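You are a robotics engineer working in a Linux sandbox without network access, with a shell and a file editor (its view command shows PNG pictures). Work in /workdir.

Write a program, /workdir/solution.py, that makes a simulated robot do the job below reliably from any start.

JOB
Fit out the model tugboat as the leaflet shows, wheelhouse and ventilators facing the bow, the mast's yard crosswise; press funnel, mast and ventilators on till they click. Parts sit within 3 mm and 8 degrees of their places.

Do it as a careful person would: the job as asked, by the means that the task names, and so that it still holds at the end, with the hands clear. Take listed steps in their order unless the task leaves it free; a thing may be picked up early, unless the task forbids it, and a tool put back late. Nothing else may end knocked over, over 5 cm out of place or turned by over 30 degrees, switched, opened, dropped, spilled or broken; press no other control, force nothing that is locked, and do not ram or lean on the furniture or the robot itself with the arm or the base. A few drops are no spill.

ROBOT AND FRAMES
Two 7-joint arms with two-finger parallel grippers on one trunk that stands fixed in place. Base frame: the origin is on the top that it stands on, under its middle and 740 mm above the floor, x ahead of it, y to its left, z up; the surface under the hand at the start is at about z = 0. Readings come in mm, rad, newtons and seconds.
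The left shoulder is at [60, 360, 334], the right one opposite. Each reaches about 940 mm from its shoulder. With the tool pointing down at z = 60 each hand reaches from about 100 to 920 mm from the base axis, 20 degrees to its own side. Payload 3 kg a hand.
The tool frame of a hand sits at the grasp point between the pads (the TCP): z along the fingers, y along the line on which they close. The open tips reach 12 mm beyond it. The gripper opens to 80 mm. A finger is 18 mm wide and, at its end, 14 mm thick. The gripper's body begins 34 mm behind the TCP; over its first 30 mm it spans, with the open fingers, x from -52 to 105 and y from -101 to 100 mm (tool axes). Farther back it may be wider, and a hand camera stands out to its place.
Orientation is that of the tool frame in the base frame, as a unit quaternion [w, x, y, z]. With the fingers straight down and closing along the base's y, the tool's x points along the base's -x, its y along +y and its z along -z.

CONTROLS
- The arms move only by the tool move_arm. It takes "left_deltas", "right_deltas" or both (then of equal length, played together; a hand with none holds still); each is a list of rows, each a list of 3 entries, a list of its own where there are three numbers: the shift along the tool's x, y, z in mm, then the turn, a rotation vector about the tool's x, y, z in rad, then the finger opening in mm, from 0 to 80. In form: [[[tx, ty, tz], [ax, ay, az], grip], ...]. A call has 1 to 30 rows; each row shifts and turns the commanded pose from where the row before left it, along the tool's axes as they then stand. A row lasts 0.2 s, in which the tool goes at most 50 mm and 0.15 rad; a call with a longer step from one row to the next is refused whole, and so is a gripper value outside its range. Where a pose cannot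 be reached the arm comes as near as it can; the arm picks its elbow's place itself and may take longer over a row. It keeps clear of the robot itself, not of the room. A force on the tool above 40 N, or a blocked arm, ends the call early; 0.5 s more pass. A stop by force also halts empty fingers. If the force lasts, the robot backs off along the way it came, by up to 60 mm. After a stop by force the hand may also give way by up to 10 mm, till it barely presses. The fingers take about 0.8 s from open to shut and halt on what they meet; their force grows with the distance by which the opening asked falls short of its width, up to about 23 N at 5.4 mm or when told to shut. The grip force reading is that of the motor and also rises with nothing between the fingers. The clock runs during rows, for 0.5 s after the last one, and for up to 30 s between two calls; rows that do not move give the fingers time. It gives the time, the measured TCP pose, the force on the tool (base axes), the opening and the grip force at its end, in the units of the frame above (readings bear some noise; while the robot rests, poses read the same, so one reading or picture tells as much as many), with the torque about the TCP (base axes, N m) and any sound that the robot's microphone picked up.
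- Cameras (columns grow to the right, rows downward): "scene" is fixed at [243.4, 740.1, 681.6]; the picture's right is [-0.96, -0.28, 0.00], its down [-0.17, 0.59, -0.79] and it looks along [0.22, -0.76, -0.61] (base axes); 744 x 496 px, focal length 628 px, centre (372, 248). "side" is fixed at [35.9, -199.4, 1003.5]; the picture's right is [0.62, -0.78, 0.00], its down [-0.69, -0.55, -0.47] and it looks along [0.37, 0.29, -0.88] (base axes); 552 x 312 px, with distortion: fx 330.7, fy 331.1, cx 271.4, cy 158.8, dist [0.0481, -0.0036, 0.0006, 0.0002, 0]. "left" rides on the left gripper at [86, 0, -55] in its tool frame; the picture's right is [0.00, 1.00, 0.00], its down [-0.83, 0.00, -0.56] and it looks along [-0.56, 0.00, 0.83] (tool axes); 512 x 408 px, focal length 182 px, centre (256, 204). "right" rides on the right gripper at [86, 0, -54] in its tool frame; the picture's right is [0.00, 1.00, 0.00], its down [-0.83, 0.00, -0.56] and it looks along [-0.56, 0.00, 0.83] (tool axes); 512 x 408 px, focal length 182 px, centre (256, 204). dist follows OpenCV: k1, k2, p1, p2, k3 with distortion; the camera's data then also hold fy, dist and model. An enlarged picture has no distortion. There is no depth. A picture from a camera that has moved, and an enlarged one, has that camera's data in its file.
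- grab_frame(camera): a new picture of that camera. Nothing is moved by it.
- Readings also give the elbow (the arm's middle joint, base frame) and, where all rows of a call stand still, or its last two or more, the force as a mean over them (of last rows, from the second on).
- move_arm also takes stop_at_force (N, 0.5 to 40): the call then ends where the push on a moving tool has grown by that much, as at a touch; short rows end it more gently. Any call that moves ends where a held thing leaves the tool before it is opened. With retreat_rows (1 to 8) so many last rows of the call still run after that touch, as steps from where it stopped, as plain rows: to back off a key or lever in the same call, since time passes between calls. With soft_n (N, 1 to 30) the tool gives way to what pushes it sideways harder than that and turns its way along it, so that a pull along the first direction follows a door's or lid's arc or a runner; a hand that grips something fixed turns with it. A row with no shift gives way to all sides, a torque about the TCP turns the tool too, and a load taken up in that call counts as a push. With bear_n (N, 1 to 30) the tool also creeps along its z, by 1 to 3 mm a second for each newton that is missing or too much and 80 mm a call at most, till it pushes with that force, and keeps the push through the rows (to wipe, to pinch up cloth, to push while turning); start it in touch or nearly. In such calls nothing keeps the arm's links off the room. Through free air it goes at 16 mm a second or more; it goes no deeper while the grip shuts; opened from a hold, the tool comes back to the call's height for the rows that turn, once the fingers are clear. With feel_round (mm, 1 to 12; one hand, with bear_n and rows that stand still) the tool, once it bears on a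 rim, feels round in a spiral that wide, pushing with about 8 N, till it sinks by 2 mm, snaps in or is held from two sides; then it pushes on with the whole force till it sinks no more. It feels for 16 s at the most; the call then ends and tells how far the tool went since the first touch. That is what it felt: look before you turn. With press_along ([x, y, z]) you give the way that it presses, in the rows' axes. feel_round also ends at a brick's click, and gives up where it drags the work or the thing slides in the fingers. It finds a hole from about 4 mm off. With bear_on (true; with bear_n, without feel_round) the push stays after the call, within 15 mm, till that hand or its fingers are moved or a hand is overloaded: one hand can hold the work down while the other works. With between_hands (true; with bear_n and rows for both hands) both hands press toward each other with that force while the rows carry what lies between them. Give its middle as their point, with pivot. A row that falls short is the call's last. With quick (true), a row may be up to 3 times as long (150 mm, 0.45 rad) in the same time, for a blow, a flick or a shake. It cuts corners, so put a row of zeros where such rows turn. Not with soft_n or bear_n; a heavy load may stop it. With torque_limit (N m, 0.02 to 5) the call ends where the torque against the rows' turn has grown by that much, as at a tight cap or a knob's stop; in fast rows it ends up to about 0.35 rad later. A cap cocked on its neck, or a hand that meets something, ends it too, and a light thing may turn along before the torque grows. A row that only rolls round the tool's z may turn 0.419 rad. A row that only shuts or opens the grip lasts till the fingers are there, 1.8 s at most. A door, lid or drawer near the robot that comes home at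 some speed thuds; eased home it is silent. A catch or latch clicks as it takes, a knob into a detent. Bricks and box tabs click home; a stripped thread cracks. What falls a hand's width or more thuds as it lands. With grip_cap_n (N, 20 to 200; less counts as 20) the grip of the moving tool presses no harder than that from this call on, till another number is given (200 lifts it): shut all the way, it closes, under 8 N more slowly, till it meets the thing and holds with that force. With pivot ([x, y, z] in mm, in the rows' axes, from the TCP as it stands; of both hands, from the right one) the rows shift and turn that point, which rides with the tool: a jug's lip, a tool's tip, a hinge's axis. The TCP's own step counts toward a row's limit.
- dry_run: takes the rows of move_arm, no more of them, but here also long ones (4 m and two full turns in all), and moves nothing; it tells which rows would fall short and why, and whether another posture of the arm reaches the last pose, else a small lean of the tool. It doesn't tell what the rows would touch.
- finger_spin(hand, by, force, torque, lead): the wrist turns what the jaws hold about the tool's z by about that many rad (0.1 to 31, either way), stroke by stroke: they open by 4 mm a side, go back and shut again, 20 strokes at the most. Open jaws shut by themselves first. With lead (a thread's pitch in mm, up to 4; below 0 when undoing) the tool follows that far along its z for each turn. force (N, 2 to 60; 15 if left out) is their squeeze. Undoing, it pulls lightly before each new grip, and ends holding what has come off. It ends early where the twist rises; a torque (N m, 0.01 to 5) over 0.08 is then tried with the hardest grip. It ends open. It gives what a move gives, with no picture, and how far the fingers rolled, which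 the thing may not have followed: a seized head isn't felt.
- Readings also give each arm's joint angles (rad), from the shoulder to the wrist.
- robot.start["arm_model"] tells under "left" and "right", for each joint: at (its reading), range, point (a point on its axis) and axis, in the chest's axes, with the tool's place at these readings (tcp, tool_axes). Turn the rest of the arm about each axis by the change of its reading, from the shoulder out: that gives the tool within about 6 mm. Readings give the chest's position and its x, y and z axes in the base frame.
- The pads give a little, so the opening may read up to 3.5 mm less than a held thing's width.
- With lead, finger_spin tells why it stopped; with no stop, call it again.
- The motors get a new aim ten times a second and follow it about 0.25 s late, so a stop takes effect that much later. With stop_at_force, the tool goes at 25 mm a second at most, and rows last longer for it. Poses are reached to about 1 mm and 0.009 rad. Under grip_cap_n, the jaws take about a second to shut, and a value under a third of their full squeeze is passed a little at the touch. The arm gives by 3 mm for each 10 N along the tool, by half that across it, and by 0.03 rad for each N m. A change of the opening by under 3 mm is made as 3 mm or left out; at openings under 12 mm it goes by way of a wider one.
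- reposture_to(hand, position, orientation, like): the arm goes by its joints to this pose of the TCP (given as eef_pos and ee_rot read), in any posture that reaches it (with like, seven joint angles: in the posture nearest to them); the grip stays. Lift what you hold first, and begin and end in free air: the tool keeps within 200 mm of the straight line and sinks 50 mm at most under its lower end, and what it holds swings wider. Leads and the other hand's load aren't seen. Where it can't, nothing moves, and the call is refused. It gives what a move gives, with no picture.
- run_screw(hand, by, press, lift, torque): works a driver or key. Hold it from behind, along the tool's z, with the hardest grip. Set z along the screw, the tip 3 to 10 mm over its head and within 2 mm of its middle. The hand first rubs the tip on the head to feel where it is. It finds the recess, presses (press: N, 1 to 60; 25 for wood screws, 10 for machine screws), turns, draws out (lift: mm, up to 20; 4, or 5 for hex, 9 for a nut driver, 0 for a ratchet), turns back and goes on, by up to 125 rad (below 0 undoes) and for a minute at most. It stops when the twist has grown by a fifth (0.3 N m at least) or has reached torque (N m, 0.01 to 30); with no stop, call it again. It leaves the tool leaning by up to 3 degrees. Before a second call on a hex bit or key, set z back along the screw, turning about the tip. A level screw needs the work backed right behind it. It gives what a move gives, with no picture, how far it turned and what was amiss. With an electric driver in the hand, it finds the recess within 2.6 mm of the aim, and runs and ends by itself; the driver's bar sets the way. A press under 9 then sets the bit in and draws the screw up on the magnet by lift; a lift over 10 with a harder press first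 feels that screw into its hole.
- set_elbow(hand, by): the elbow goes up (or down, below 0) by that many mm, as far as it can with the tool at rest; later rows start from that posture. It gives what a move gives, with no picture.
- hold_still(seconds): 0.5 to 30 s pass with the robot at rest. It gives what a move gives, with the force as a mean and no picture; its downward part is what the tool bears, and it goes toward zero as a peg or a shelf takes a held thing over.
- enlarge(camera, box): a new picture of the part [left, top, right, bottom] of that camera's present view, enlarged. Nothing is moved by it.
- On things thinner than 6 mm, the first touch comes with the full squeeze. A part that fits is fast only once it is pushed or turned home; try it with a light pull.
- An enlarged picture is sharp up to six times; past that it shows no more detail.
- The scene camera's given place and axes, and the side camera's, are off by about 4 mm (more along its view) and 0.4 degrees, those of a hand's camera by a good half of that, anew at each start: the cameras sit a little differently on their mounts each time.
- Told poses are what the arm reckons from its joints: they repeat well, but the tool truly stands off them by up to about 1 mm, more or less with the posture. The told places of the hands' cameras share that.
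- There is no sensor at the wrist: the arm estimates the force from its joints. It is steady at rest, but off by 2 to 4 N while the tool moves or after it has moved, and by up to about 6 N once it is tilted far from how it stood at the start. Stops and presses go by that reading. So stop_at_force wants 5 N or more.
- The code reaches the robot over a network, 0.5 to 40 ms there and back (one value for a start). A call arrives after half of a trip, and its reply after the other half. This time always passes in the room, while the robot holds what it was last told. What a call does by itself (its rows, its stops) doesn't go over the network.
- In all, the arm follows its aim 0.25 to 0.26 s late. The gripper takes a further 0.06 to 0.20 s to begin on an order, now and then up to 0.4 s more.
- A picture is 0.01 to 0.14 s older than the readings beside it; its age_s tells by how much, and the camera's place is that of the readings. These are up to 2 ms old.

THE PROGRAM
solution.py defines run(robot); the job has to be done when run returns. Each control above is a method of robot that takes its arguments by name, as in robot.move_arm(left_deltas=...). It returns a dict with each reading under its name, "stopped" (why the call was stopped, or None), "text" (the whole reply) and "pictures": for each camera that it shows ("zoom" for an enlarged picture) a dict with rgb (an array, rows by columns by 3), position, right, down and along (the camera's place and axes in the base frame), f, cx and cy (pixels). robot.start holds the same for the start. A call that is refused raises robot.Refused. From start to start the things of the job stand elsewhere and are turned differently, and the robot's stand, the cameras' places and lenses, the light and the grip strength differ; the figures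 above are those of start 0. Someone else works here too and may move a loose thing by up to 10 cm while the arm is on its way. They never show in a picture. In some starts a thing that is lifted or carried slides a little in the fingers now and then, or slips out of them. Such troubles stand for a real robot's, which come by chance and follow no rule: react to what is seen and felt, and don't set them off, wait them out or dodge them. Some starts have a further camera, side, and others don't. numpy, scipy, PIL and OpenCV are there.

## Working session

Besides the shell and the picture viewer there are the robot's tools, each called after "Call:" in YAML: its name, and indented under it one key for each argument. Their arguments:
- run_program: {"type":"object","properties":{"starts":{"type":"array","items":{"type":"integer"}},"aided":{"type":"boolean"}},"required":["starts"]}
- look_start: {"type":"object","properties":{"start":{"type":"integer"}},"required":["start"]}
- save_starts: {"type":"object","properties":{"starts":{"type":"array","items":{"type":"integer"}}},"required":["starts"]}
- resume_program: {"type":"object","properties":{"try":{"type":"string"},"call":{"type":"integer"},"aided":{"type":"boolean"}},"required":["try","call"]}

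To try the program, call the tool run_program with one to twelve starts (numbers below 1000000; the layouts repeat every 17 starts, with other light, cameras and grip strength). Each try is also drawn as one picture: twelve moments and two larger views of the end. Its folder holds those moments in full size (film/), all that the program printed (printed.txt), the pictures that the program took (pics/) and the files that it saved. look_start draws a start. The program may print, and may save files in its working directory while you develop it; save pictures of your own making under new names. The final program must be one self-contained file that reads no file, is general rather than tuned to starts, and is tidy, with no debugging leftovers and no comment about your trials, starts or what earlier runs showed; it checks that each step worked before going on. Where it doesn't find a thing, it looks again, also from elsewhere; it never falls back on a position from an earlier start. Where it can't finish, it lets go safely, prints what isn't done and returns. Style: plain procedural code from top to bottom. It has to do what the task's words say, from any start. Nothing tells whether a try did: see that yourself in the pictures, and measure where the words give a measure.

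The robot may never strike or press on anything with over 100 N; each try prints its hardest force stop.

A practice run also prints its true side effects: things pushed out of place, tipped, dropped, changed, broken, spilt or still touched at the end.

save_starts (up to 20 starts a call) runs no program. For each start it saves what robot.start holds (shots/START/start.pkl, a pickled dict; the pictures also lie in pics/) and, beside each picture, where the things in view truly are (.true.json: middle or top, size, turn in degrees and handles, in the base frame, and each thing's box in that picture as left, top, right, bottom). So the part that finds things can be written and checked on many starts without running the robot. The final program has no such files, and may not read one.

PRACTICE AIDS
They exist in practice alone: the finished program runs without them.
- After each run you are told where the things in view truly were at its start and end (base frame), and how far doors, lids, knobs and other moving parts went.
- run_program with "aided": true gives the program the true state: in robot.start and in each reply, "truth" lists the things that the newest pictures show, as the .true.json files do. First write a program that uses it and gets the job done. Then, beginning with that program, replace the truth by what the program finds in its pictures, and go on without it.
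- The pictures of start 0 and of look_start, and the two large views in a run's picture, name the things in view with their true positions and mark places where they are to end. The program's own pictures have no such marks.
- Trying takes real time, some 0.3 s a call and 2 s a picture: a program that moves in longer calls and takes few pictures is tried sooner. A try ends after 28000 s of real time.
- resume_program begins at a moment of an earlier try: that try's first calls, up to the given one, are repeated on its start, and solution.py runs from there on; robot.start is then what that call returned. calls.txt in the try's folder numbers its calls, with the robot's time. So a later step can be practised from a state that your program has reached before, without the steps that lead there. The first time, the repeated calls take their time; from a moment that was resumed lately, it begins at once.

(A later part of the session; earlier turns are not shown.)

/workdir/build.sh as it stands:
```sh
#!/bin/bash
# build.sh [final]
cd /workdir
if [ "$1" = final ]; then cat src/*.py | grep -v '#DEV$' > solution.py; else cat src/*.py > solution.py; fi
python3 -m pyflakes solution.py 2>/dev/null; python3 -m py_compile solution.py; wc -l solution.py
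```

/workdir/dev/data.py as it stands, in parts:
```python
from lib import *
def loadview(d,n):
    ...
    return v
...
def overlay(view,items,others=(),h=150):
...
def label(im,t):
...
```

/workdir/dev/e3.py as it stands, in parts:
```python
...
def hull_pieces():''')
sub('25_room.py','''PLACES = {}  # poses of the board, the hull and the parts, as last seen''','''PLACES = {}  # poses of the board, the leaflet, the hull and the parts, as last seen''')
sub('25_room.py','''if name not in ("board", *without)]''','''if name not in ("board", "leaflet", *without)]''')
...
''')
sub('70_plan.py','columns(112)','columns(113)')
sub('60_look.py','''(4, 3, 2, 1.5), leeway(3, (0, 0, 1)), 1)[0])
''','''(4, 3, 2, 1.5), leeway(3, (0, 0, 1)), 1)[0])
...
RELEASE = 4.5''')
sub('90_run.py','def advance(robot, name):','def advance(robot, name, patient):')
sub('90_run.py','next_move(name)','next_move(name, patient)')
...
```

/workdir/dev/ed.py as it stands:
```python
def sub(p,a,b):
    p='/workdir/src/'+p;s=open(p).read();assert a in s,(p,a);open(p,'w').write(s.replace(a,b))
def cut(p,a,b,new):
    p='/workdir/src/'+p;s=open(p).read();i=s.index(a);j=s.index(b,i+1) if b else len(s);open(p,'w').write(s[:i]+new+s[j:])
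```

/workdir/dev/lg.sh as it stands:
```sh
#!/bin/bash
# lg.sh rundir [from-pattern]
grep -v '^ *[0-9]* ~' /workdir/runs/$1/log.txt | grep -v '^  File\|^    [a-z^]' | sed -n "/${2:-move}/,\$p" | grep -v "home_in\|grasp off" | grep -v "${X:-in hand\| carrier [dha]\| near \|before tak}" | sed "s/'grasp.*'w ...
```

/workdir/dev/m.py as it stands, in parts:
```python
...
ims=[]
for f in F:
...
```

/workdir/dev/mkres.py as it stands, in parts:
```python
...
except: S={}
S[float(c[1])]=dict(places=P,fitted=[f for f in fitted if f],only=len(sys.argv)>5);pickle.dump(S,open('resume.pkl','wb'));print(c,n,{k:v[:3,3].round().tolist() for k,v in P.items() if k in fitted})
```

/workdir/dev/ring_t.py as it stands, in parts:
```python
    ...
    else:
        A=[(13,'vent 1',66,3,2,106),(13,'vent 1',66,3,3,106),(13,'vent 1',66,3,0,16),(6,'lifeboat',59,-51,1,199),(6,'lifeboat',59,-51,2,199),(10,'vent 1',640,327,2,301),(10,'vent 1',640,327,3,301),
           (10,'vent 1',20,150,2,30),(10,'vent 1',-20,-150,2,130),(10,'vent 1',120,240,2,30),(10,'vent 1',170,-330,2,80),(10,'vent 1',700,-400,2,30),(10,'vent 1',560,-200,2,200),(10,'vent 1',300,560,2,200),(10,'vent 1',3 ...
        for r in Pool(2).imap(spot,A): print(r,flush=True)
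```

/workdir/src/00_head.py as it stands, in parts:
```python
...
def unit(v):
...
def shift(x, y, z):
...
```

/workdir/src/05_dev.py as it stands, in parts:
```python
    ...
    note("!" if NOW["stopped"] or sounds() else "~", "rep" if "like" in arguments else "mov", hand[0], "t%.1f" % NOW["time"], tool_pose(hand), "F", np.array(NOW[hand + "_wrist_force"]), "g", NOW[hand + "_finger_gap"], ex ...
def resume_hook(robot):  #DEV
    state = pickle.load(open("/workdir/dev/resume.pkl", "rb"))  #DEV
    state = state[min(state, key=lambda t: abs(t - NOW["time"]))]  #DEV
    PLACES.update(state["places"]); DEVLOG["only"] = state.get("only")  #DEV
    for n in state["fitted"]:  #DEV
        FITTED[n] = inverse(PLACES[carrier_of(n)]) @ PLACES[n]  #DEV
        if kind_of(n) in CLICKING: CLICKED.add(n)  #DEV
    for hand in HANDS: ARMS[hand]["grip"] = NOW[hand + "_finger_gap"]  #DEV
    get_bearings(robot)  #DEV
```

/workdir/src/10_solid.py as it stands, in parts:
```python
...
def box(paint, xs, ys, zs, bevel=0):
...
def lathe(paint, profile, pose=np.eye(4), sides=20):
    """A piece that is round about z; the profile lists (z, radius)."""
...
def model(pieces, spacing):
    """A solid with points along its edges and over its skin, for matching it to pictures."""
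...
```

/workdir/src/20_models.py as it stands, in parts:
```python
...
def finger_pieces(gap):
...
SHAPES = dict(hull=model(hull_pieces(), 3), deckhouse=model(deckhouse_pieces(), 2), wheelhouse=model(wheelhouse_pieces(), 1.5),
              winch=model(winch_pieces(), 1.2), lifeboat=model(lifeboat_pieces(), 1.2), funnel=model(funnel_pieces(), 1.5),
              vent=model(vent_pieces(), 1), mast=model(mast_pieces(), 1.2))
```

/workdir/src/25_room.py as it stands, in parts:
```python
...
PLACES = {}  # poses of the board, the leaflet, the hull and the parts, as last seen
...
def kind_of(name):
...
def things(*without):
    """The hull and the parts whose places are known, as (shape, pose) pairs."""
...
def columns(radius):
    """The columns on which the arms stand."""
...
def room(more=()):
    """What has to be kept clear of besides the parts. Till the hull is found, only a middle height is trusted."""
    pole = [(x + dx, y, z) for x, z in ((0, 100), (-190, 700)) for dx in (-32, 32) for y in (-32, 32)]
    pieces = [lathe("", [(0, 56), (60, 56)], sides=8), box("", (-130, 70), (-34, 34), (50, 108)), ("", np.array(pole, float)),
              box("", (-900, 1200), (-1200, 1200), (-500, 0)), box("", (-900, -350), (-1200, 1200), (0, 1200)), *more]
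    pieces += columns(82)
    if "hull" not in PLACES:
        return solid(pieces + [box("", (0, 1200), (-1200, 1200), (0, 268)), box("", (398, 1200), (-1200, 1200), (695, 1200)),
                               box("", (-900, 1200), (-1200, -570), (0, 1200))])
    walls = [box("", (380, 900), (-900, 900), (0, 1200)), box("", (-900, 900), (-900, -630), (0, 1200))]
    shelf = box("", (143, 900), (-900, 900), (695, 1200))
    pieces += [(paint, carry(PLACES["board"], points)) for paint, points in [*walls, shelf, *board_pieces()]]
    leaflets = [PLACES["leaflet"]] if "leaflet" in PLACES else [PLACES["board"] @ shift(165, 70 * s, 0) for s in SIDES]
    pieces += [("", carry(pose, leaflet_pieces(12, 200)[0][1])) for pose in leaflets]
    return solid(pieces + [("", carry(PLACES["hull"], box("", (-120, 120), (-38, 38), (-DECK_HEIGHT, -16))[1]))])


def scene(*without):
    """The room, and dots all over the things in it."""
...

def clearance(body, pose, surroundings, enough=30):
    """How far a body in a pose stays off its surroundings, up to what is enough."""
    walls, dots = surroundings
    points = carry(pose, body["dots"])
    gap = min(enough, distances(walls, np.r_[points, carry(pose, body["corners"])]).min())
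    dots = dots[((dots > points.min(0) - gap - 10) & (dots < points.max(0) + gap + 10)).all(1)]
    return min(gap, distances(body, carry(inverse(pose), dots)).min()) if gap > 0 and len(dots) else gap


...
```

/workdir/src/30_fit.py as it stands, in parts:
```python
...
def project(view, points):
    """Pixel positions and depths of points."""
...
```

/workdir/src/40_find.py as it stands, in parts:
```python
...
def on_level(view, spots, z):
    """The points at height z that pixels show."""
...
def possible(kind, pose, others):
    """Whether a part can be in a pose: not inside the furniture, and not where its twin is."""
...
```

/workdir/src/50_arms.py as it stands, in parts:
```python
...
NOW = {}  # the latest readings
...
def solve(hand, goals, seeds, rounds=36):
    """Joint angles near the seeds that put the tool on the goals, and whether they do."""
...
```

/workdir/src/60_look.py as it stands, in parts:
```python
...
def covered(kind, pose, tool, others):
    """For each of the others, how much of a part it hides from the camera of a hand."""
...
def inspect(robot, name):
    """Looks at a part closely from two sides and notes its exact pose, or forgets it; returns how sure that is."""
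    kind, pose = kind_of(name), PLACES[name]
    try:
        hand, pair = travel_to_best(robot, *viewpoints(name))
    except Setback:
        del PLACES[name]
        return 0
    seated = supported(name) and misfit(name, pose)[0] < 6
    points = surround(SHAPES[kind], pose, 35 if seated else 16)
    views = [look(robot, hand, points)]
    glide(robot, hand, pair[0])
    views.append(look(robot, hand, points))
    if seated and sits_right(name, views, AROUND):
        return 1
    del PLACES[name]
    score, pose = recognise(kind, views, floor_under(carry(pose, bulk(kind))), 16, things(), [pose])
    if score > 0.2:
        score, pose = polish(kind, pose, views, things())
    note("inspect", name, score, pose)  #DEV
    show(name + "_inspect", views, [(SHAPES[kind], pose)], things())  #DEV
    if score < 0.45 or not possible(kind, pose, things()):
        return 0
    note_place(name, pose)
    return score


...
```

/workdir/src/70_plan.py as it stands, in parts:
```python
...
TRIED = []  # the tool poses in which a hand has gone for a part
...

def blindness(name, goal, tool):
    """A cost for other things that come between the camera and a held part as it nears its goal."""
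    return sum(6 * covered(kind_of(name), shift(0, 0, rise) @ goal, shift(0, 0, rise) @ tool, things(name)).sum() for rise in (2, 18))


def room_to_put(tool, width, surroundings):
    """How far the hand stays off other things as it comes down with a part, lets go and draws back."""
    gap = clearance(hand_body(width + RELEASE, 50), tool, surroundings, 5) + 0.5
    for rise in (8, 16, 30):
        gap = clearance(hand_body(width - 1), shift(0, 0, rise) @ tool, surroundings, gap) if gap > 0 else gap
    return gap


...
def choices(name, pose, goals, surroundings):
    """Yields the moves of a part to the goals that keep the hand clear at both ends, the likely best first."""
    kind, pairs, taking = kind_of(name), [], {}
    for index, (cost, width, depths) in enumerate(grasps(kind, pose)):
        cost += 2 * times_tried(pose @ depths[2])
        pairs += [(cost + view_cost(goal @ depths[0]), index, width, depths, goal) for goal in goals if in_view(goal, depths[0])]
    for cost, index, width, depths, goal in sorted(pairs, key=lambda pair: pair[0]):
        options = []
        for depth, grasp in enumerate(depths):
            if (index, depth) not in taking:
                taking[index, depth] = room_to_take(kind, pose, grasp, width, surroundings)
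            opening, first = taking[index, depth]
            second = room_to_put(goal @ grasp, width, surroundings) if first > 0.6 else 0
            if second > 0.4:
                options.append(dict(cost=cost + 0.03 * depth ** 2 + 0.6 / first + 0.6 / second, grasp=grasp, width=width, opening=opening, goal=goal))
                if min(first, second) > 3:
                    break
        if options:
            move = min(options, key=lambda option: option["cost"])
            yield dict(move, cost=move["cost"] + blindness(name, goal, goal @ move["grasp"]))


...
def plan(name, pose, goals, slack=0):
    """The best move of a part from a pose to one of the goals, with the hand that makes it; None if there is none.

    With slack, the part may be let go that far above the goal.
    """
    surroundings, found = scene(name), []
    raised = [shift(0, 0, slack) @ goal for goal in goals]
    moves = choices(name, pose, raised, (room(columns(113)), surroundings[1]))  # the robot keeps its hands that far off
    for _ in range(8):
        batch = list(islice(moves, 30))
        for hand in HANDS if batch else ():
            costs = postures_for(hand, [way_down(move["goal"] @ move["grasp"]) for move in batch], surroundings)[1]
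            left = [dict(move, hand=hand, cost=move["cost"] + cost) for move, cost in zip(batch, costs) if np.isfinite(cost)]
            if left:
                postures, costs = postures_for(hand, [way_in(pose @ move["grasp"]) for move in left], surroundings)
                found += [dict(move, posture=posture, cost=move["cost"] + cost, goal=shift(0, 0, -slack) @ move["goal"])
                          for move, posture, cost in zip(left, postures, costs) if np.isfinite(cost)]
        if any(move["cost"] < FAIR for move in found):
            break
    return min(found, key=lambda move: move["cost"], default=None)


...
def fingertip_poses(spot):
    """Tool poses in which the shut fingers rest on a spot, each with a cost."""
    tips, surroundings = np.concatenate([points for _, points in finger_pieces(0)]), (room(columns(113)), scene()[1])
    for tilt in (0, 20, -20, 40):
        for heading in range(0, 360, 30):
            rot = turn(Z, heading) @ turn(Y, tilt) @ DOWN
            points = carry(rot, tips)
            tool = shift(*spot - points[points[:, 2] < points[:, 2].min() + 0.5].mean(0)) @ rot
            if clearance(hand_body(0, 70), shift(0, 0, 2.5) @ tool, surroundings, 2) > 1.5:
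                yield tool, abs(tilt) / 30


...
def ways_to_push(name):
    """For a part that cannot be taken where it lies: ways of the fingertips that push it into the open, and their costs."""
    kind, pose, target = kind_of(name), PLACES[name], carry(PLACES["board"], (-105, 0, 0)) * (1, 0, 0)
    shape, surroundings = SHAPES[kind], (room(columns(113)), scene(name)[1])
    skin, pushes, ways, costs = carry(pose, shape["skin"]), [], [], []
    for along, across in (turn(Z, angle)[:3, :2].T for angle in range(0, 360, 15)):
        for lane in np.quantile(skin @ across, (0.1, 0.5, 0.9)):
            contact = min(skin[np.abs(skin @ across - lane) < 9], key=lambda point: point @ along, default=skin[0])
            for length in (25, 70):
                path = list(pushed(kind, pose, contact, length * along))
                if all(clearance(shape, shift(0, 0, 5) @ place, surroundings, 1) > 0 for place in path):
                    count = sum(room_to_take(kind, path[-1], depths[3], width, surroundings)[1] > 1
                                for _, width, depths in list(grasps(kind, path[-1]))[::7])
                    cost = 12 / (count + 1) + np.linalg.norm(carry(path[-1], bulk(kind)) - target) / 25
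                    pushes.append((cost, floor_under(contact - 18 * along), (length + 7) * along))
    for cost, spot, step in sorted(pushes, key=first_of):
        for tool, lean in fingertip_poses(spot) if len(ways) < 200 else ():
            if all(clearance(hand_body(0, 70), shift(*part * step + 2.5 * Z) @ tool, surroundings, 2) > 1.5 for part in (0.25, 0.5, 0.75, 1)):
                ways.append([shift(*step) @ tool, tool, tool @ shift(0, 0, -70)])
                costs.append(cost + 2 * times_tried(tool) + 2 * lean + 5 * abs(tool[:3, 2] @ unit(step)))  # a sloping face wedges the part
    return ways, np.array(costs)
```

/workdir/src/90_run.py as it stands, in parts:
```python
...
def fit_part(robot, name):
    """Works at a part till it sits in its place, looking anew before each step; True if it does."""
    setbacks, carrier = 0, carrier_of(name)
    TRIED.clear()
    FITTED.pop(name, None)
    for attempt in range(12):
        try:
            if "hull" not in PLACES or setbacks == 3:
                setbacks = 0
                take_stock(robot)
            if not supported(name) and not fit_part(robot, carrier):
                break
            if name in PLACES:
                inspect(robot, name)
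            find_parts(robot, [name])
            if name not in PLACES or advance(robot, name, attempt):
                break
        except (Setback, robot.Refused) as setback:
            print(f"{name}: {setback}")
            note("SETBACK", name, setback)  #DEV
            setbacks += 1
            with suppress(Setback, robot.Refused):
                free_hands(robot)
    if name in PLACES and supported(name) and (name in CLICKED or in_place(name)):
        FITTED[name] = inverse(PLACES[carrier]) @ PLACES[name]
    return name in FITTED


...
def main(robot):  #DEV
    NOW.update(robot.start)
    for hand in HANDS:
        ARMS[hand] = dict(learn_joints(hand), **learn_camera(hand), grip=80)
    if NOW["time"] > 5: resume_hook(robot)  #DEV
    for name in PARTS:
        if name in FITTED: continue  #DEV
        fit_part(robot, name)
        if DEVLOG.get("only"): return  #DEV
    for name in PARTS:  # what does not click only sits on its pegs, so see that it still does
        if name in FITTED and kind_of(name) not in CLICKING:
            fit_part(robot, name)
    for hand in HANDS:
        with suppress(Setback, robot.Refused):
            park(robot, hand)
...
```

```bash
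cd /workdir/dev; python3 - <<'E'
from ed import *
sub('90_run.py','''    NOW.update(robot.start)
''','''    NOW.update(robot.start)
    if NOW["time"] > 5: NOW.update(pickle.load(open("/workdir/shots/%d/start.pkl" % resume_state()["start"], "rb")))  #DEV
''')
sub('90_run.py','''    if NOW["time"] > 5: resume_hook(robot)''','''    if robot.start["time"] > 5: resume_hook(robot)''')
cut('05_dev.py','def resume_hook','    PLACES.update(state','''def resume_state():  #DEV
    state = pickle.load(open("/workdir/dev/resume.pkl", "rb"))  #DEV
    return state[min(state, key=lambda t: abs(t - NOW["time"]))]  #DEV
def resume_hook(robot):  #DEV
    NOW.update(robot.start); state = resume_state()  #DEV
''')
E
sed -i "s/dict(places=P,/dict(start=int(run.split('start')[1]),places=P,/" mkres.py
python3 mkres.py 022_start13 649.0 "vent 2" "deckhouse,wheelhouse,funnel,vent 1" only;python3 mkres.py 022_start10 360.9 "vent 1" "deckhouse,wheelhouse,funnel" only; python3 mkres.py 022_start6 996.7 "lifeboat" "deckhouse,wheelhouse,funnel,vent 1,vent 2,winch" only; cd ..; ./build.sh
```

```text
['407', '649.0', 's', 'reposture_to'] 101 {'deckhouse': [410.0, 2.0, 76.0], 'wheelhouse': [410.0, 45.0, 101.0], 'funnel': [410.0, -7.0, 103.0], 'vent 1': [424.0, -48.0, 102.0]}
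['267', '360.9', 's', 'move_arm'] 80 {'deckhouse': [410.0, 1.0, 76.0], 'wheelhouse': [410.0, 44.0, 100.0], 'funnel': [410.0, -7.0, 102.0]}
['658', '996.7', 's', 'reposture_to'] 183 {'deckhouse': [410.0, 6.0, 77.0], 'wheelhouse': [411.0, 49.0, 101.0], 'funnel': [410.0, -2.0, 103.0], 'vent 1': [394.0, -42.0, 103.0], 'vent 2': [424.0, -42.0, 104.0], 'winch': [410.0, -82.0, 76.0]}
1928 solution.py
```

Call:
resume_program:
  try: "022_start13"
  call: 407
  aided: true

```text
start 13: the program ran to its end; ended at 2147 s after 905 calls; force stops 0; side effects: none; picture: runs/023_start13/film.png
truly, at the start (base frame, mm): deckhouse middle [373.0, 248.0, 27.0], turned 156.0 degrees; wheelhouse middle [315.0, -258.0, 34.0], turned -27.0 degrees; towing winch middle [328.0, -102.0, 24.0], turned 97.0 degrees; lifeboat middle [261.0, -250.0, 23.0], turned 172.0 degrees; funnel middle [264.0, 259.0, 23.0], turned -118.0 degrees; cowl ventilator middle [205.0, 77.0, 11.0], turned 119.0 degrees; cowl ventilator middle [221.0, 255.0, 16.0], turned 113.0 degrees; mast middle [209.0, -177.0, 11.0], turned 175.0 degrees; tugboat leaflet middle [619.0, -16.0, 133.0], turned -91.0 degrees; tugboat hull middle [410.0, -9.0, 47.0], turned -90.0 degrees; green project board middle [355.0, -9.0, 9.0], turned -90.0 degrees
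truly, at the end (base frame, mm): deckhouse middle [410.0, 1.0, 93.0], turned -90.0 degrees; wheelhouse middle [410.0, 44.0, 126.0], turned -90.0 degrees; towing winch middle [328.0, -102.0, 24.0], turned 97.0 degrees; lifeboat middle [261.0, -250.0, 23.0], turned 172.0 degrees; funnel middle [410.0, -7.0, 135.0], turned -69.0 degrees; cowl ventilator middle [66.0, 3.0, 7.0], turned -74.0 degrees; cowl ventilator middle [425.0, -47.0, 120.0], turned -90.0 degrees; mast middle [209.0, -177.0, 11.0], turned 175.0 degrees; green project board middle [355.0, -9.0, 9.0], turned -90.0 degrees; tugboat hull middle [410.0, -9.0, 47.0], turned -90.0 degrees
vent 2: no arm gets there
vent 2: no arm gets there
vent 2: no arm gets there
vent 2: no arm gets there
vent 2: no arm gets there
vent 2: no arm gets there
vent 2: no arm gets there
vent 2: no arm gets there
vent 2: no arm gets there
vent 2: no arm gets there
vent 2: no arm gets there
vent 2: no arm gets there
```

```bash
cd /workdir/dev; ./lg.sh 023_start13 mount | head -14; python3 - <<'E'
from data import *
d='/workdir/runs/023_start13'
ims=[]
for n in range(17,35):
    v=loadview(d,n);ims.append(label(overlay(v,[],h=200),str(n)))
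cv2.imwrite('/tmp/m.png',np.vstack([np.hstack(ims[i:i+6]) for i in (0,6,12)]))
E
```

```text
 622 mount left [ 87.32   2.99 -56.42] 0.52
 624 board [353.14  -7.6    0.  ] -0.00 hull 321.58 [406.11  -7.78  76.  ] -0.01 0.53
 635 mount right [ 84.96  -1.17 -53.61] 0.51
 637 board [353.37  -9.96   0.  ] -0.00 hull 312.95 [406.62  -9.73  76.  ] -0.00 0.53
 662 leaflet 0.76 [170.1 -3.8 0.0|0.0 0.0 -1.2]
 719 inspect vent 2 0.27 [379.8 71.4 129.6|79.6 38.5 -41.5]
 741 inspect vent 2 0.14 [419.5 26.1 127.2|-6.4 -112.9 -130.8]
 758 inspect vent 2 0.28 [381.4 66.4 113.8|-55.9 48.2 -79.5]
 770 inspect vent 2 0.17 [190.0 -208.0 8.4|92.3 52.8 -100.0]
 894 inspect vent 2 0.44 [535.1 85.6 10.0|-83.6 29.3 28.9]
 920 inspect vent 2 0.54 [48.3 -3.1 5.9|78.1 67.5 98.4]
 927 inspect vent 2 0.54 [48.4 -3.3 5.9|78.3 67.5 98.4]
 929 move vent 2 None
 942 SETBACK vent 2 no arm gets there
```

View /tmp/m.png

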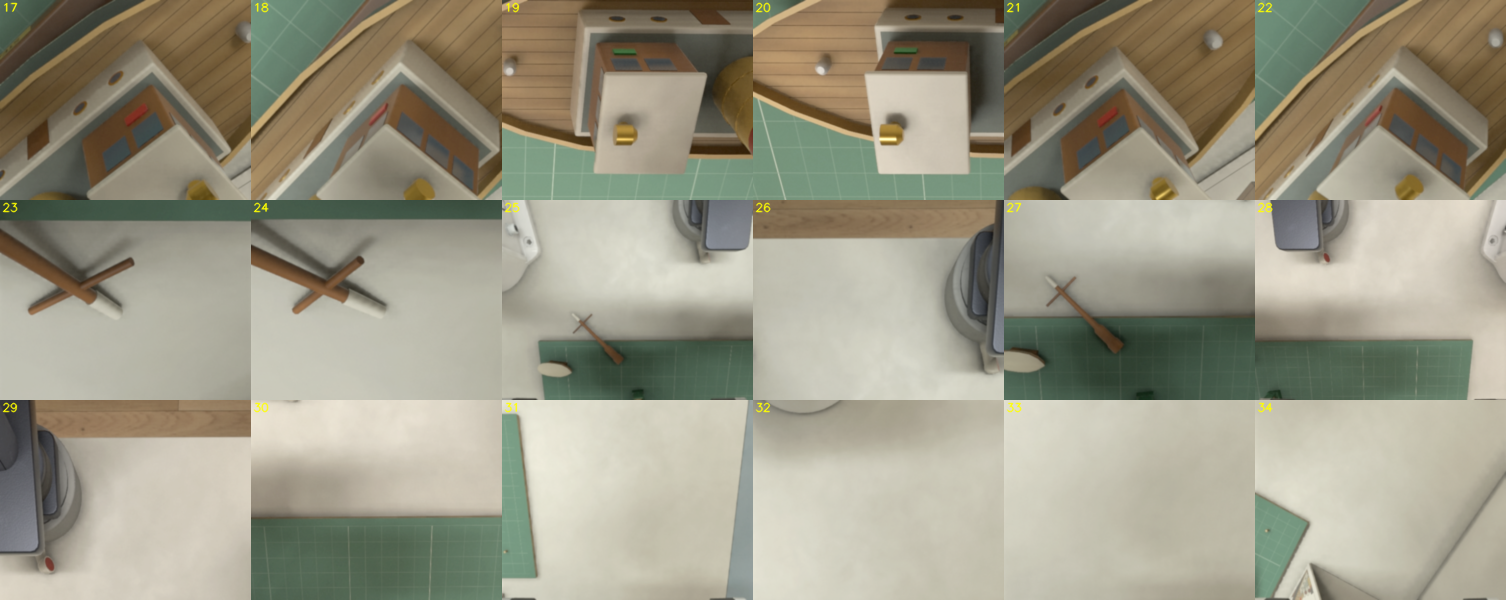

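```bash
cd /workdir/dev; ls ../runs/023_start13/s*inspect* | head -7 | tr '\n' ' '; python3 - <<'E'
from data import *
d='/workdir/runs/023_start13'
ims=[]
post=model([lathe("", [(0, 50), (30, 50)], sides=24), box("", (-130, 55), (-22, 22), (85, 100))],3)
for n in (26,29,25,28,45,46,47,48):
    v=loadview(d,n);print(n,v['eye'],v['f']);ims.append(label(overlay(v,[(post,np.eye(4))],h=306),str(n)))
cv2.imwrite('/tmp/m.png',np.vstack([np.hstack(ims[i:i+4]) for i in (0,4)]))
E
```

```text
../runs/023_start13/s018_vent2_inspect.jpg ../runs/023_start13/s020_vent2_inspect.jpg ../runs/023_start13/s022_vent2_inspect.jpg ../runs/023_start13/s024_vent2_inspect.jpg ../runs/023_start13/s044_vent2_inspect.jpg ../runs/023_start13/s046_vent2_inspect.jpg ../runs/023_start13/s048_vent2_inspect.jpg Traceback (most recent call last):
  File "<stdin>", line 4, in <module>
  File "/workdir/src/10_solid.py", line 63, in model
    skin += [(*(w @ (a, b, c)), *normals[face], PAINTS.index(paint)) for w in dice.dirichlet((1, 1, 1), count)]
                                                ~~~~~~~~~~~~^^^^^^^
ValueError: '' is not in list
```

View /tmp/m.png

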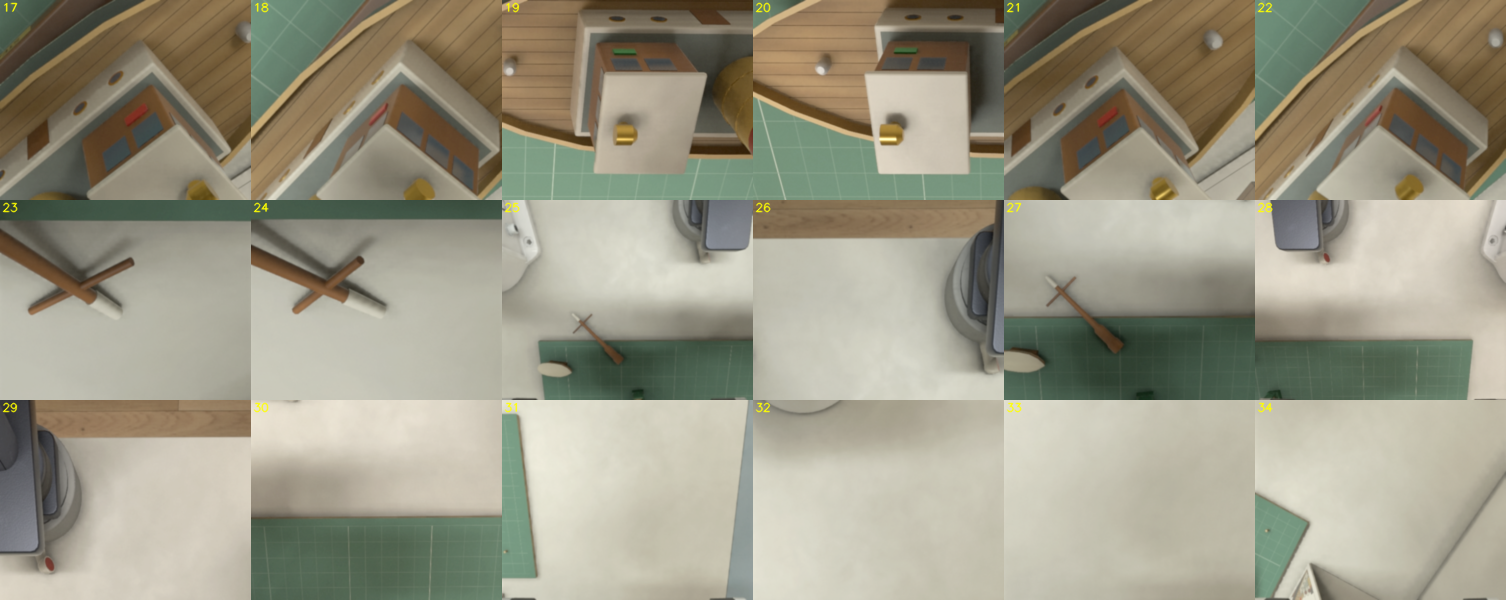

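```bash
cd /workdir/dev; python3 - <<'E'
from data import *
d='/workdir/runs/023_start13'
ims=[]
post=model([lathe("white", [(0, 47), (30, 47)], sides=24), box("white", (-130, 55), (-22, 22), (85, 100))],3)
for n in (26,29,25,45,46,47):
    v=loadview(d,n);print(n,v['eye'],v['f']);ims.append(label(overlay(v,[(post,np.eye(4))],h=408),str(n)))
cv2.imwrite('/tmp/m.png',np.vstack([np.hstack(ims[i:i+3]) for i in (0,3)]))
E
```

```text
26 [ 107.51 -115.71  393.  ] 655.0
29 [109.13  99.88 389.08] 644.5
25 [ 107.51 -115.7   393.  ] 452.0
45 [211.23 -77.23 202.37] 1081.6
46 [ 154.4  -133.2   203.08] 1090.0
47 [210.99 -89.85 203.2 ] 1090.0
```

View /tmp/m.png

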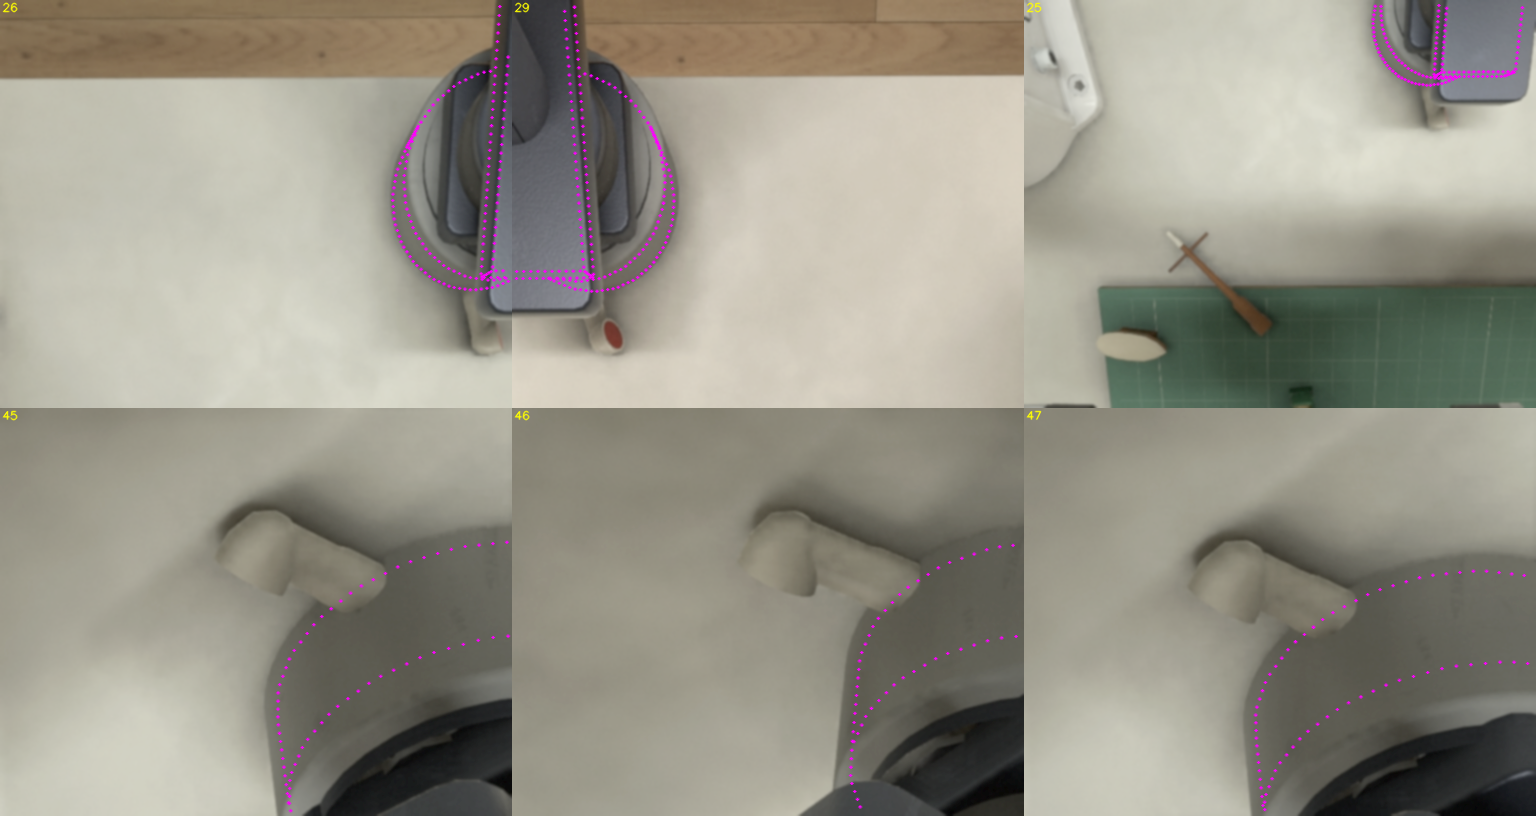

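```bash
cd /workdir/dev; grep -h " inspect " ../runs/02[23]_*/log.txt | awk '{s=($3=="vent")?$5:$4; if (s>=0.38 && s<0.56) print}' | sed 's/|.*//' | awk '{$1="";$2="";print}' | sort | awk '{k=$1 int(substr($(NF-2),2)/15) "_" int($(NF-1)/15); if(!(k in S)){S[k]=1;print}}' | tr '\n' ';'; python3 m.py 1 300 ../runs/023_start13/s044_vent2_inspect.jpg
```

```text
  deckhouse 0.40 [410.1 -2.6 125.3;  mast 0.38 [183.0 -97.9 7.6;  vent 1 0.38 [432.7 -54.1 111.8;  vent 1 0.38 [494.9 233.9 11.5;  vent 1 0.41 [541.0 -60.6 2.4;  vent 1 0.49 [543.2 -171.5 8.9;  vent 1 0.51 [470.4 259.9 18.1;  vent 2 0.38 [185.0 86.7 36.3;  vent 2 0.41 [428.9 64.2 146.4;  vent 2 0.43 [421.9 26.8 144.0;  vent 2 0.44 [535.1 85.6 10.0;  vent 2 0.45 [531.3 -213.7 8.2;  vent 2 0.52 [48.3 -3.2 5.9;  wheelhouse 0.51 [316.6 -256.3 9.3;  wheelhouse 0.53 [475.5 -390.7 7.3;  winch 0.47 [241.2 -2.9 26.1;  winch 0.53 [329.3 -99.6 9.0;  winch 0.54 [239.2 -237.5 1.7;  winch 0.54 [410.0 -89.2 73.8;  winch 0.55 [257.8 -9.9 9.0;
```

View /tmp/m.png

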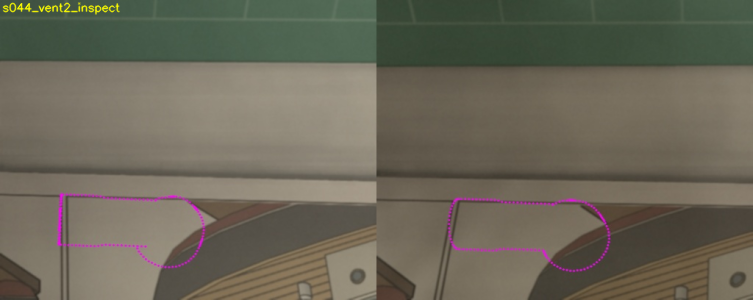

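```bash
cd /workdir/dev; export OMP_NUM_THREADS=1 OPENBLAS_NUM_THREADS=1; python3 - <<'E'
from data import *
d='/workdir/runs/023_start13'
# triangulate bracket corners from views 26, 29, 25, 28
def tri(obs):
    A=np.zeros((3,3));b=np.zeros(3)
    for n,uv in obs:
        v=loadview(d,n);r=unit(on_level(v,np.array(uv,float),0)[0]-v['eye']);M=np.eye(3)-np.outer(r,r);A+=M;b+=M@v['eye']
    return np.linalg.solve(A,b)
ims=[]
for n in (25,28):
    v=loadview(d,n);im=np.clip(v['image'][:,:,::-1]*1.3,0,255).astype(np.uint8);x0=340 if n==25 else 20
    ims.append(cv2.resize(im[:140,x0:x0+170],None,fx=4,fy=4,interpolation=cv2.INTER_CUBIC))
    for z in (60,80,90,100,110): print(n,z,[((project(v,np.array([70,y,z],float))[0]-(x0,0))*4).round().tolist() for y in (-25,25)])
cv2.imwrite('/tmp/m.png',np.hstack(ims))
E
```

```text
25 60 [[208.0, 426.0], [497.0, 424.0]]
25 80 [[243.0, 411.0], [550.0, 409.0]]
25 90 [[262.0, 402.0], [580.0, 401.0]]
25 100 [[282.0, 394.0], [611.0, 392.0]]
25 110 [[304.0, 384.0], [645.0, 382.0]]
28 60 [[223.0, 433.0], [512.0, 431.0]]
28 80 [[174.0, 418.0], [483.0, 416.0]]
28 90 [[148.0, 410.0], [467.0, 407.0]]
28 100 [[119.0, 401.0], [450.0, 398.0]]
28 110 [[88.0, 391.0], [431.0, 388.0]]
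```

View /tmp/m.png

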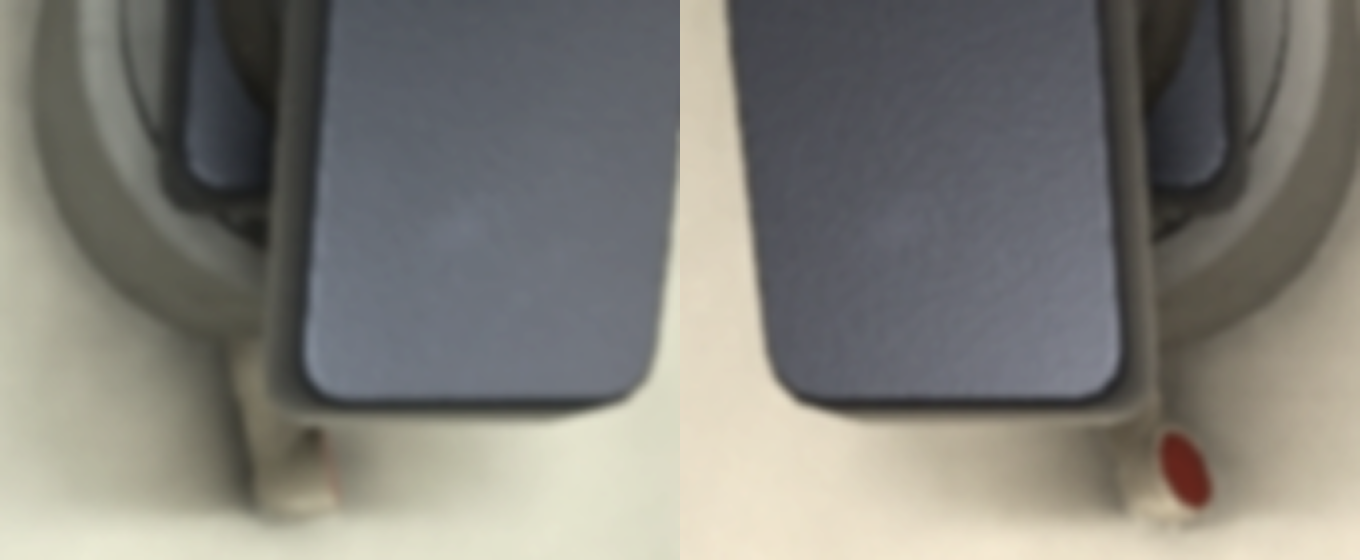

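```bash
cd /workdir/dev; export OMP_NUM_THREADS=1 OPENBLAS_NUM_THREADS=1; python3 - <<'E'
from ed import *
sub('25_room.py','''lathe("", [(0, 56), (60, 56)], sides=8), box("", (-130, 70), (-34, 34), (50, 108))''','''lathe("", [(0, 50), (50, 50), (85, 36)], sides=16), box("", (-130, 74), (-28, 28), (82, 113))''')
sub('70_plan.py','for tilt in (0, 20, -20, 40):\n        for heading in range(0, 360, 30):','for tilt in (0, 15, -15, 30, -30, 44):\n        for heading in range(0, 360, 30):')
sub('60_look.py','''    if score < 0.45 or not possible(kind, pose, things()):
        return 0
''','''    if score < 0.45 or not possible(kind, pose, things()):
        return 0
    if score < 0.52 and sum(np.linalg.norm((tool - pose)[:3, 3]) < 45 for tool in TRIED) > 1:  # a likeness that fooled the hand
        return 0
''')
sub('90_run.py','setbacks == 3','setbacks == 4')
E
python3 - <<'E'
import re
s=open('ring_t.py').read()
s=s.replace("A=[(13,'vent 1',66,3,2,106),(13,'vent 1',66,3,3,106),(13,'vent 1',66,3,0,16),","A=[(13,'vent 1',69,3,2,196),(13,'vent 1',69,3,3,16),(13,'vent 1',69,3,2,106),(13,'vent 1',95,3,2,66),(13,'vent 1',95,43,2,116),(13,'vent 1',60,90,2,16),")
s=s.replace("(10,'vent 1',700,-400,2,30),(10,'vent 1',560,-200,2,200),(10,'vent 1',300,560,2,200),(10,'vent 1',300,-590,2,200),(10,'vent 1',725,300,2,200)","")
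s=s.replace("(10,'vent 1',640,327,2,301),(10,'vent 1',640,327,3,301),","")
open('ring_t.py','w').write(s)
E
timeout 500 python3 ring_t.py spot
```

```text
(13, 'vent 1', 69, 3, 2, 196) view 2.1  STUCK 18s
(13, 'vent 1', 69, 3, 3, 16) view 2.1  STUCK 18s
(13, 'vent 1', 69, 3, 2, 106) inside
(13, 'vent 1', 95, 3, 2, 66) view 1.7  push21 25s
(13, 'vent 1', 95, 43, 2, 116) view 1.3 r2False 18s
(13, 'vent 1', 60, 90, 2, 16) view 1.7 r6False 27s
(6, 'lifeboat', 59, -51, 1, 199) view 1.9  push19 6s
(6, 'lifeboat', 59, -51, 2, 199) view 1.9  push20 11s
(10, 'vent 1', 20, 150, 2, 30) view 3.2  push25 32s
(10, 'vent 1', -20, -150, 2, 130) view inf  push24 30s
(10, 'vent 1', 120, 240, 2, 30) view 2.5  STUCK 15s
(10, 'vent 1', 170, -330, 2, 80) view 3.0  STUCK 3s
```

```bash
cd /workdir/dev; export OMP_NUM_THREADS=1 OPENBLAS_NUM_THREADS=1; python3 - <<'E'
from ed import *
sub('70_plan.py','''    shape, surroundings = SHAPES[kind], (room(columns(113)), scene(name)[1])
''','''    shape, obstacles, surroundings = SHAPES[kind], scene(name), scene_for_hand(name)
''')
sub('70_plan.py','''if all(clearance(shape, shift(0, 0, 5) @ place, surroundings, 1) > 0 for place in path):''','''if all(clearance(shape, shift(0, 0, 5) @ place, obstacles, 1) > -2 for place in path):''')
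sub('70_plan.py','''finger_pieces(0)]), (room(columns(113)), scene()[1])''','''finger_pieces(0)]), scene_for_hand()''')
sub('70_plan.py','''(room(columns(113)), surroundings[1]))  # the robot keeps its hands that far off''','''scene_for_hand(name))''')
sub('25_room.py','''def clearance(body''','''def scene_for_hand(*without):
    """The scene with the columns as thick as the robot takes them to be when it keeps its hands off them."""
    return room(columns(113)), scene(*without)[1]


def clearance(body''')
E
timeout 500 python3 ring_t.py spot | tail -4;  (timeout 560 python3 plan_t.py > /tmp/plan.txt 2>&1 &)
```

```text
(10, 'vent 1', 20, 150, 2, 30) view 3.2  push25 26s
(10, 'vent 1', -20, -150, 2, 130) view inf  push24 25s
(10, 'vent 1', 120, 240, 2, 30) view 2.5  push30 23s
(10, 'vent 1', 170, -330, 2, 80) view 3.0  STUCK 18s
```

```bash
cd /workdir/dev; X=zzz W=135 ./lg.sh 022_start11 "after lifeboat" | tail -32; X=zzz W=135 ./lg.sh 022_start13 "move winch" | head -8
```

```text
4282 inspect deckhouse 0.40 [410.1 -2.6 125.3|-121.4 -122.4 -19.0]
4292 inspect deckhouse 0.14 [192.0 -116.9 32.3|-125.5 -125.3 4.4]
4302 inspect deckhouse 0.21 [397.6 -34.9 110.7|-123.3 123.2 -5.0]
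4341 leaflet 0.76 [166.5 -6.8 0.0|0.0 0.0 1.3]
4433 inspect deckhouse 0.34 [410.2 15.4 131.3|115.7 -118.0 24.5]
4447 inspect deckhouse 0.24 [411.4 30.0 117.6|126.0 126.1 1.5]
4460 inspect deckhouse 0.32 [517.4 -91.4 65.5|-120.6 -0.2 -129.4]
4475 inspect deckhouse 0.23 [499.4 -235.4 67.4|-2.5 91.2 -5.7]
4515 leaflet 0.70 [168.3 -6.5 0.0|0.0 0.0 1.1]
4612 inspect deckhouse 0.27 [509.7 -211.5 41.8|117.0 117.5 21.1]
4641 leaflet 0.78 [166.0 -6.2 0.0|0.0 0.0 1.4]
4713 inspect deckhouse 0.35 [409.4 5.3 127.6|116.3 114.8 -13.4]
4753 inspect deckhouse 0.22 [558.3 -253.1 41.0|3.2 170.7 -3.7]
4780 inspect deckhouse 0.21 [549.7 218.6 49.7|-176.6 -3.8 -23.0]
4792 inspect deckhouse 0.33 [409.2 -9.3 117.8|-125.9 -127.1 -3.6]
4800 carrier hull 0.53 [-0.8 0.7 1.7|0.1 0.5 0.0] lean 0.33 70.02
4801 after winch 0.64 0.57 4.92 1.18
4802 inspect winch 0.54 [410.0 -89.2 73.8|0.2 -0.2 -90.6]
4803 move winch {cost: 0.38, w: 34, o: 48, : left, final: True}
4819 before taking 0.47 0.52 [5.8 1.6 -0.0|0.0 0.0 0.4]
4822 near winch 0.40 [0.3 -0.2 -0.1|0.1 -0.1 0.0]
4822 SETBACK winch it is no longer there
4830 inspect winch 0.64 [412.0 -92.3 69.9|0.4 -0.2 -90.9]
4831 move winch {cost: 1.62, w: 16, o: 21, : left, final: True}
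4839 before taking 0.75 0.70 [-2.7 -4.1 0.0|-0.0 0.0 0.1]
4842 ! mov l t3135.4 [409.1 -90.0 134.0|-179.7 0.5 0.2] F [ 1.1 -0.2  1.2] g 21.00 {stop_at_force: 8} touch
4842 SETBACK winch the fingers met something
4848 carrier hull 0.70 [-0.2 3.6 -1.0|-0.3 0.2 -0.3] lean 0.09 69.06
4848 after winch 0.38 0.50 3.74 2.79
4849 inspect winch 0.55 [406.4 -89.5 68.1|-0.8 -0.9 89.0]
4855 carrier hull 0.93 [-0.1 0.1 0.1|-0.1 0.1 0.1] lean 0.21 69.11
4855 after lifeboat 0.91 0.66 0.49 0.16
1411 move winch {cost: 2.45, w: 16, o: 30, : left, final: False}
1422 before taking 0.82 0.74 [0.1 2.2 0.0|-0.0 -0.0 0.1]
1425 near winch 0.83 [0.1 -0.0 -0.2|0.5 -0.4 -0.1]
1425 SETBACK winch it is no longer there
1439 inspect winch 0.54 [329.1 -100.6 8.9|2.2 0.1 -82.8]
1442 move winch {cost: 3.92, w: 16, o: 30, : left, final: False}
1452 before taking 0.75 0.62 [0.3 0.8 -0.0|0.0 -0.0 -0.6]
1455 near winch 0.78 [0.5 -1.0 -0.5|-1.0 -1.2 -0.4]
```

```bash
cd /workdir/dev; grep -B3 "no longer there" ../runs/022_start10/log.txt | cut -c1-120 | grep -v "~"; python3 m.py 4 260 $(ls ../runs/022_start13/s*winch_{take,near}* | sort | head -4); cat /tmp/plan.txt
```

```text
3074 before taking 0.15 0.12 [-0.8 0.5 -7.9|-7.2 0.0 0.8]
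3074 SETBACK winch it is no longer there
```

View /tmp/m.png

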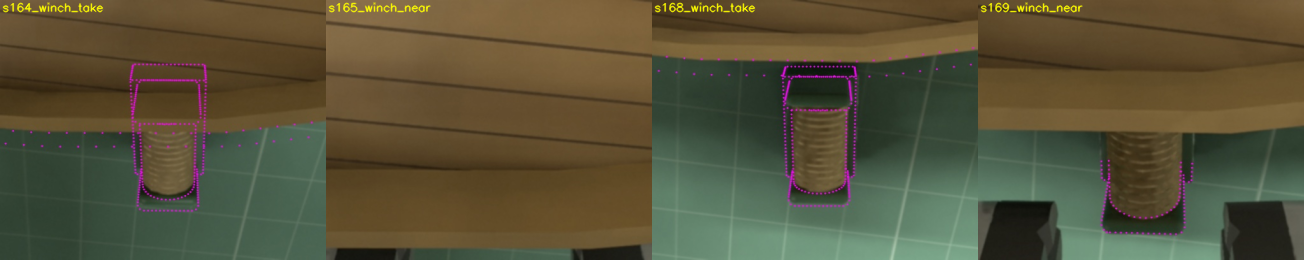

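```bash
cd /workdir/dev; export OMP_NUM_THREADS=1 OPENBLAS_NUM_THREADS=1; pkill -f plan_t.py; python3 - <<'E'
from ed import *
cut('70_plan.py','def blindness(','def room_to_put(','''def blindness(name, pose, goal, grasp):
    """A cost for other things that come between the camera and a part as it is taken and as it nears its goal."""
    moments = ((pose, 30), (shift(0, 0, 18) @ goal, 0), (goal, 0))
    return sum(5 * covered(kind_of(name), place, place @ grasp @ shift(0, 0, -back), things(name)).sum() for place, back in moments)


''')
sub('70_plan.py','blindness(name, goal, goal @ move["grasp"])','blindness(name, pose, goal, move["grasp"])')
E
timeout 570 python3 plan_t.py
```

```text
0: de r1; wh l1; fu l2; ve l2; ve r1> r3; wi l1; li l1; ma l3
1: de r3; wh r1; fu l2; ve r1> l3; ve l3; wi r2; li l1; ma l1> l4
2: de l1; wh l2; fu r4; ve push10 r3> r4; ve r3> r4; wi l3> l1; li l3; ma l2> r3
3: de r3; wh l0; fu r3; ve l5^ l2; ve r1> r4; wi l0; li r2; ma l4
4: de r1; wh l0; fu l3; ve l1> r3; ve r2> r4; wi l1; li l1; ma l3
5: de r5> l1; wh l1; fu r1> l3; ve r3; ve r4; wi l2> l1; li r7> l2; ma push25 push21 push21 push22 push22 r10> FAIL
6: de r1; wh l1; fu r2; ve r3^ l1; ve r2> r4; wi r2; li l10> r2; ma l3
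7: de r1; wh r1; fu r2; ve r3; ve r3; wi l4> l1; li l3; ma l2> r4
8: de r1; wh l4; fu r3; ve r3> r4; ve r5> l3; wi l1; li l2; ma r3
9: de r1; wh r1; fu r3; ve away:winch push7 l3> r3; ve push12 r3> r4; wi l1; li l2; ma l2> l4
10: de r1; wh l1; fu r1> l1; ve r2; ve r3; wi l2> r2> l10> l1; li l1; ma l5
11: de r1; wh r1; fu r3; ve l4; ve r2; wi l2; li l1; ma l3
12: de r2; wh l4; fu l3; ve r3; ve r4> r4> r6^ l2; wi l2> l1; li l4; ma push10 l5
13: de r1; wh l0; fu r1> r4; ve r2> l3; ve r4; wi l3> l1; li l2; ma l1> l3
14: de r1; wh l1; fu r3; ve r2> r4; ve r3^ l1^ l2; wi l1; li l4; ma r3
15: de r1; wh r2; fu r2; ve r1> r3; ve r1> r3; wi l4; li l1; ma l2> l4
16: de l2; wh l1; fu r4; ve r4; ve r1> r3; wi l2> r2> r2> r2> r2> r2> FAIL; li l1; ma l4
```

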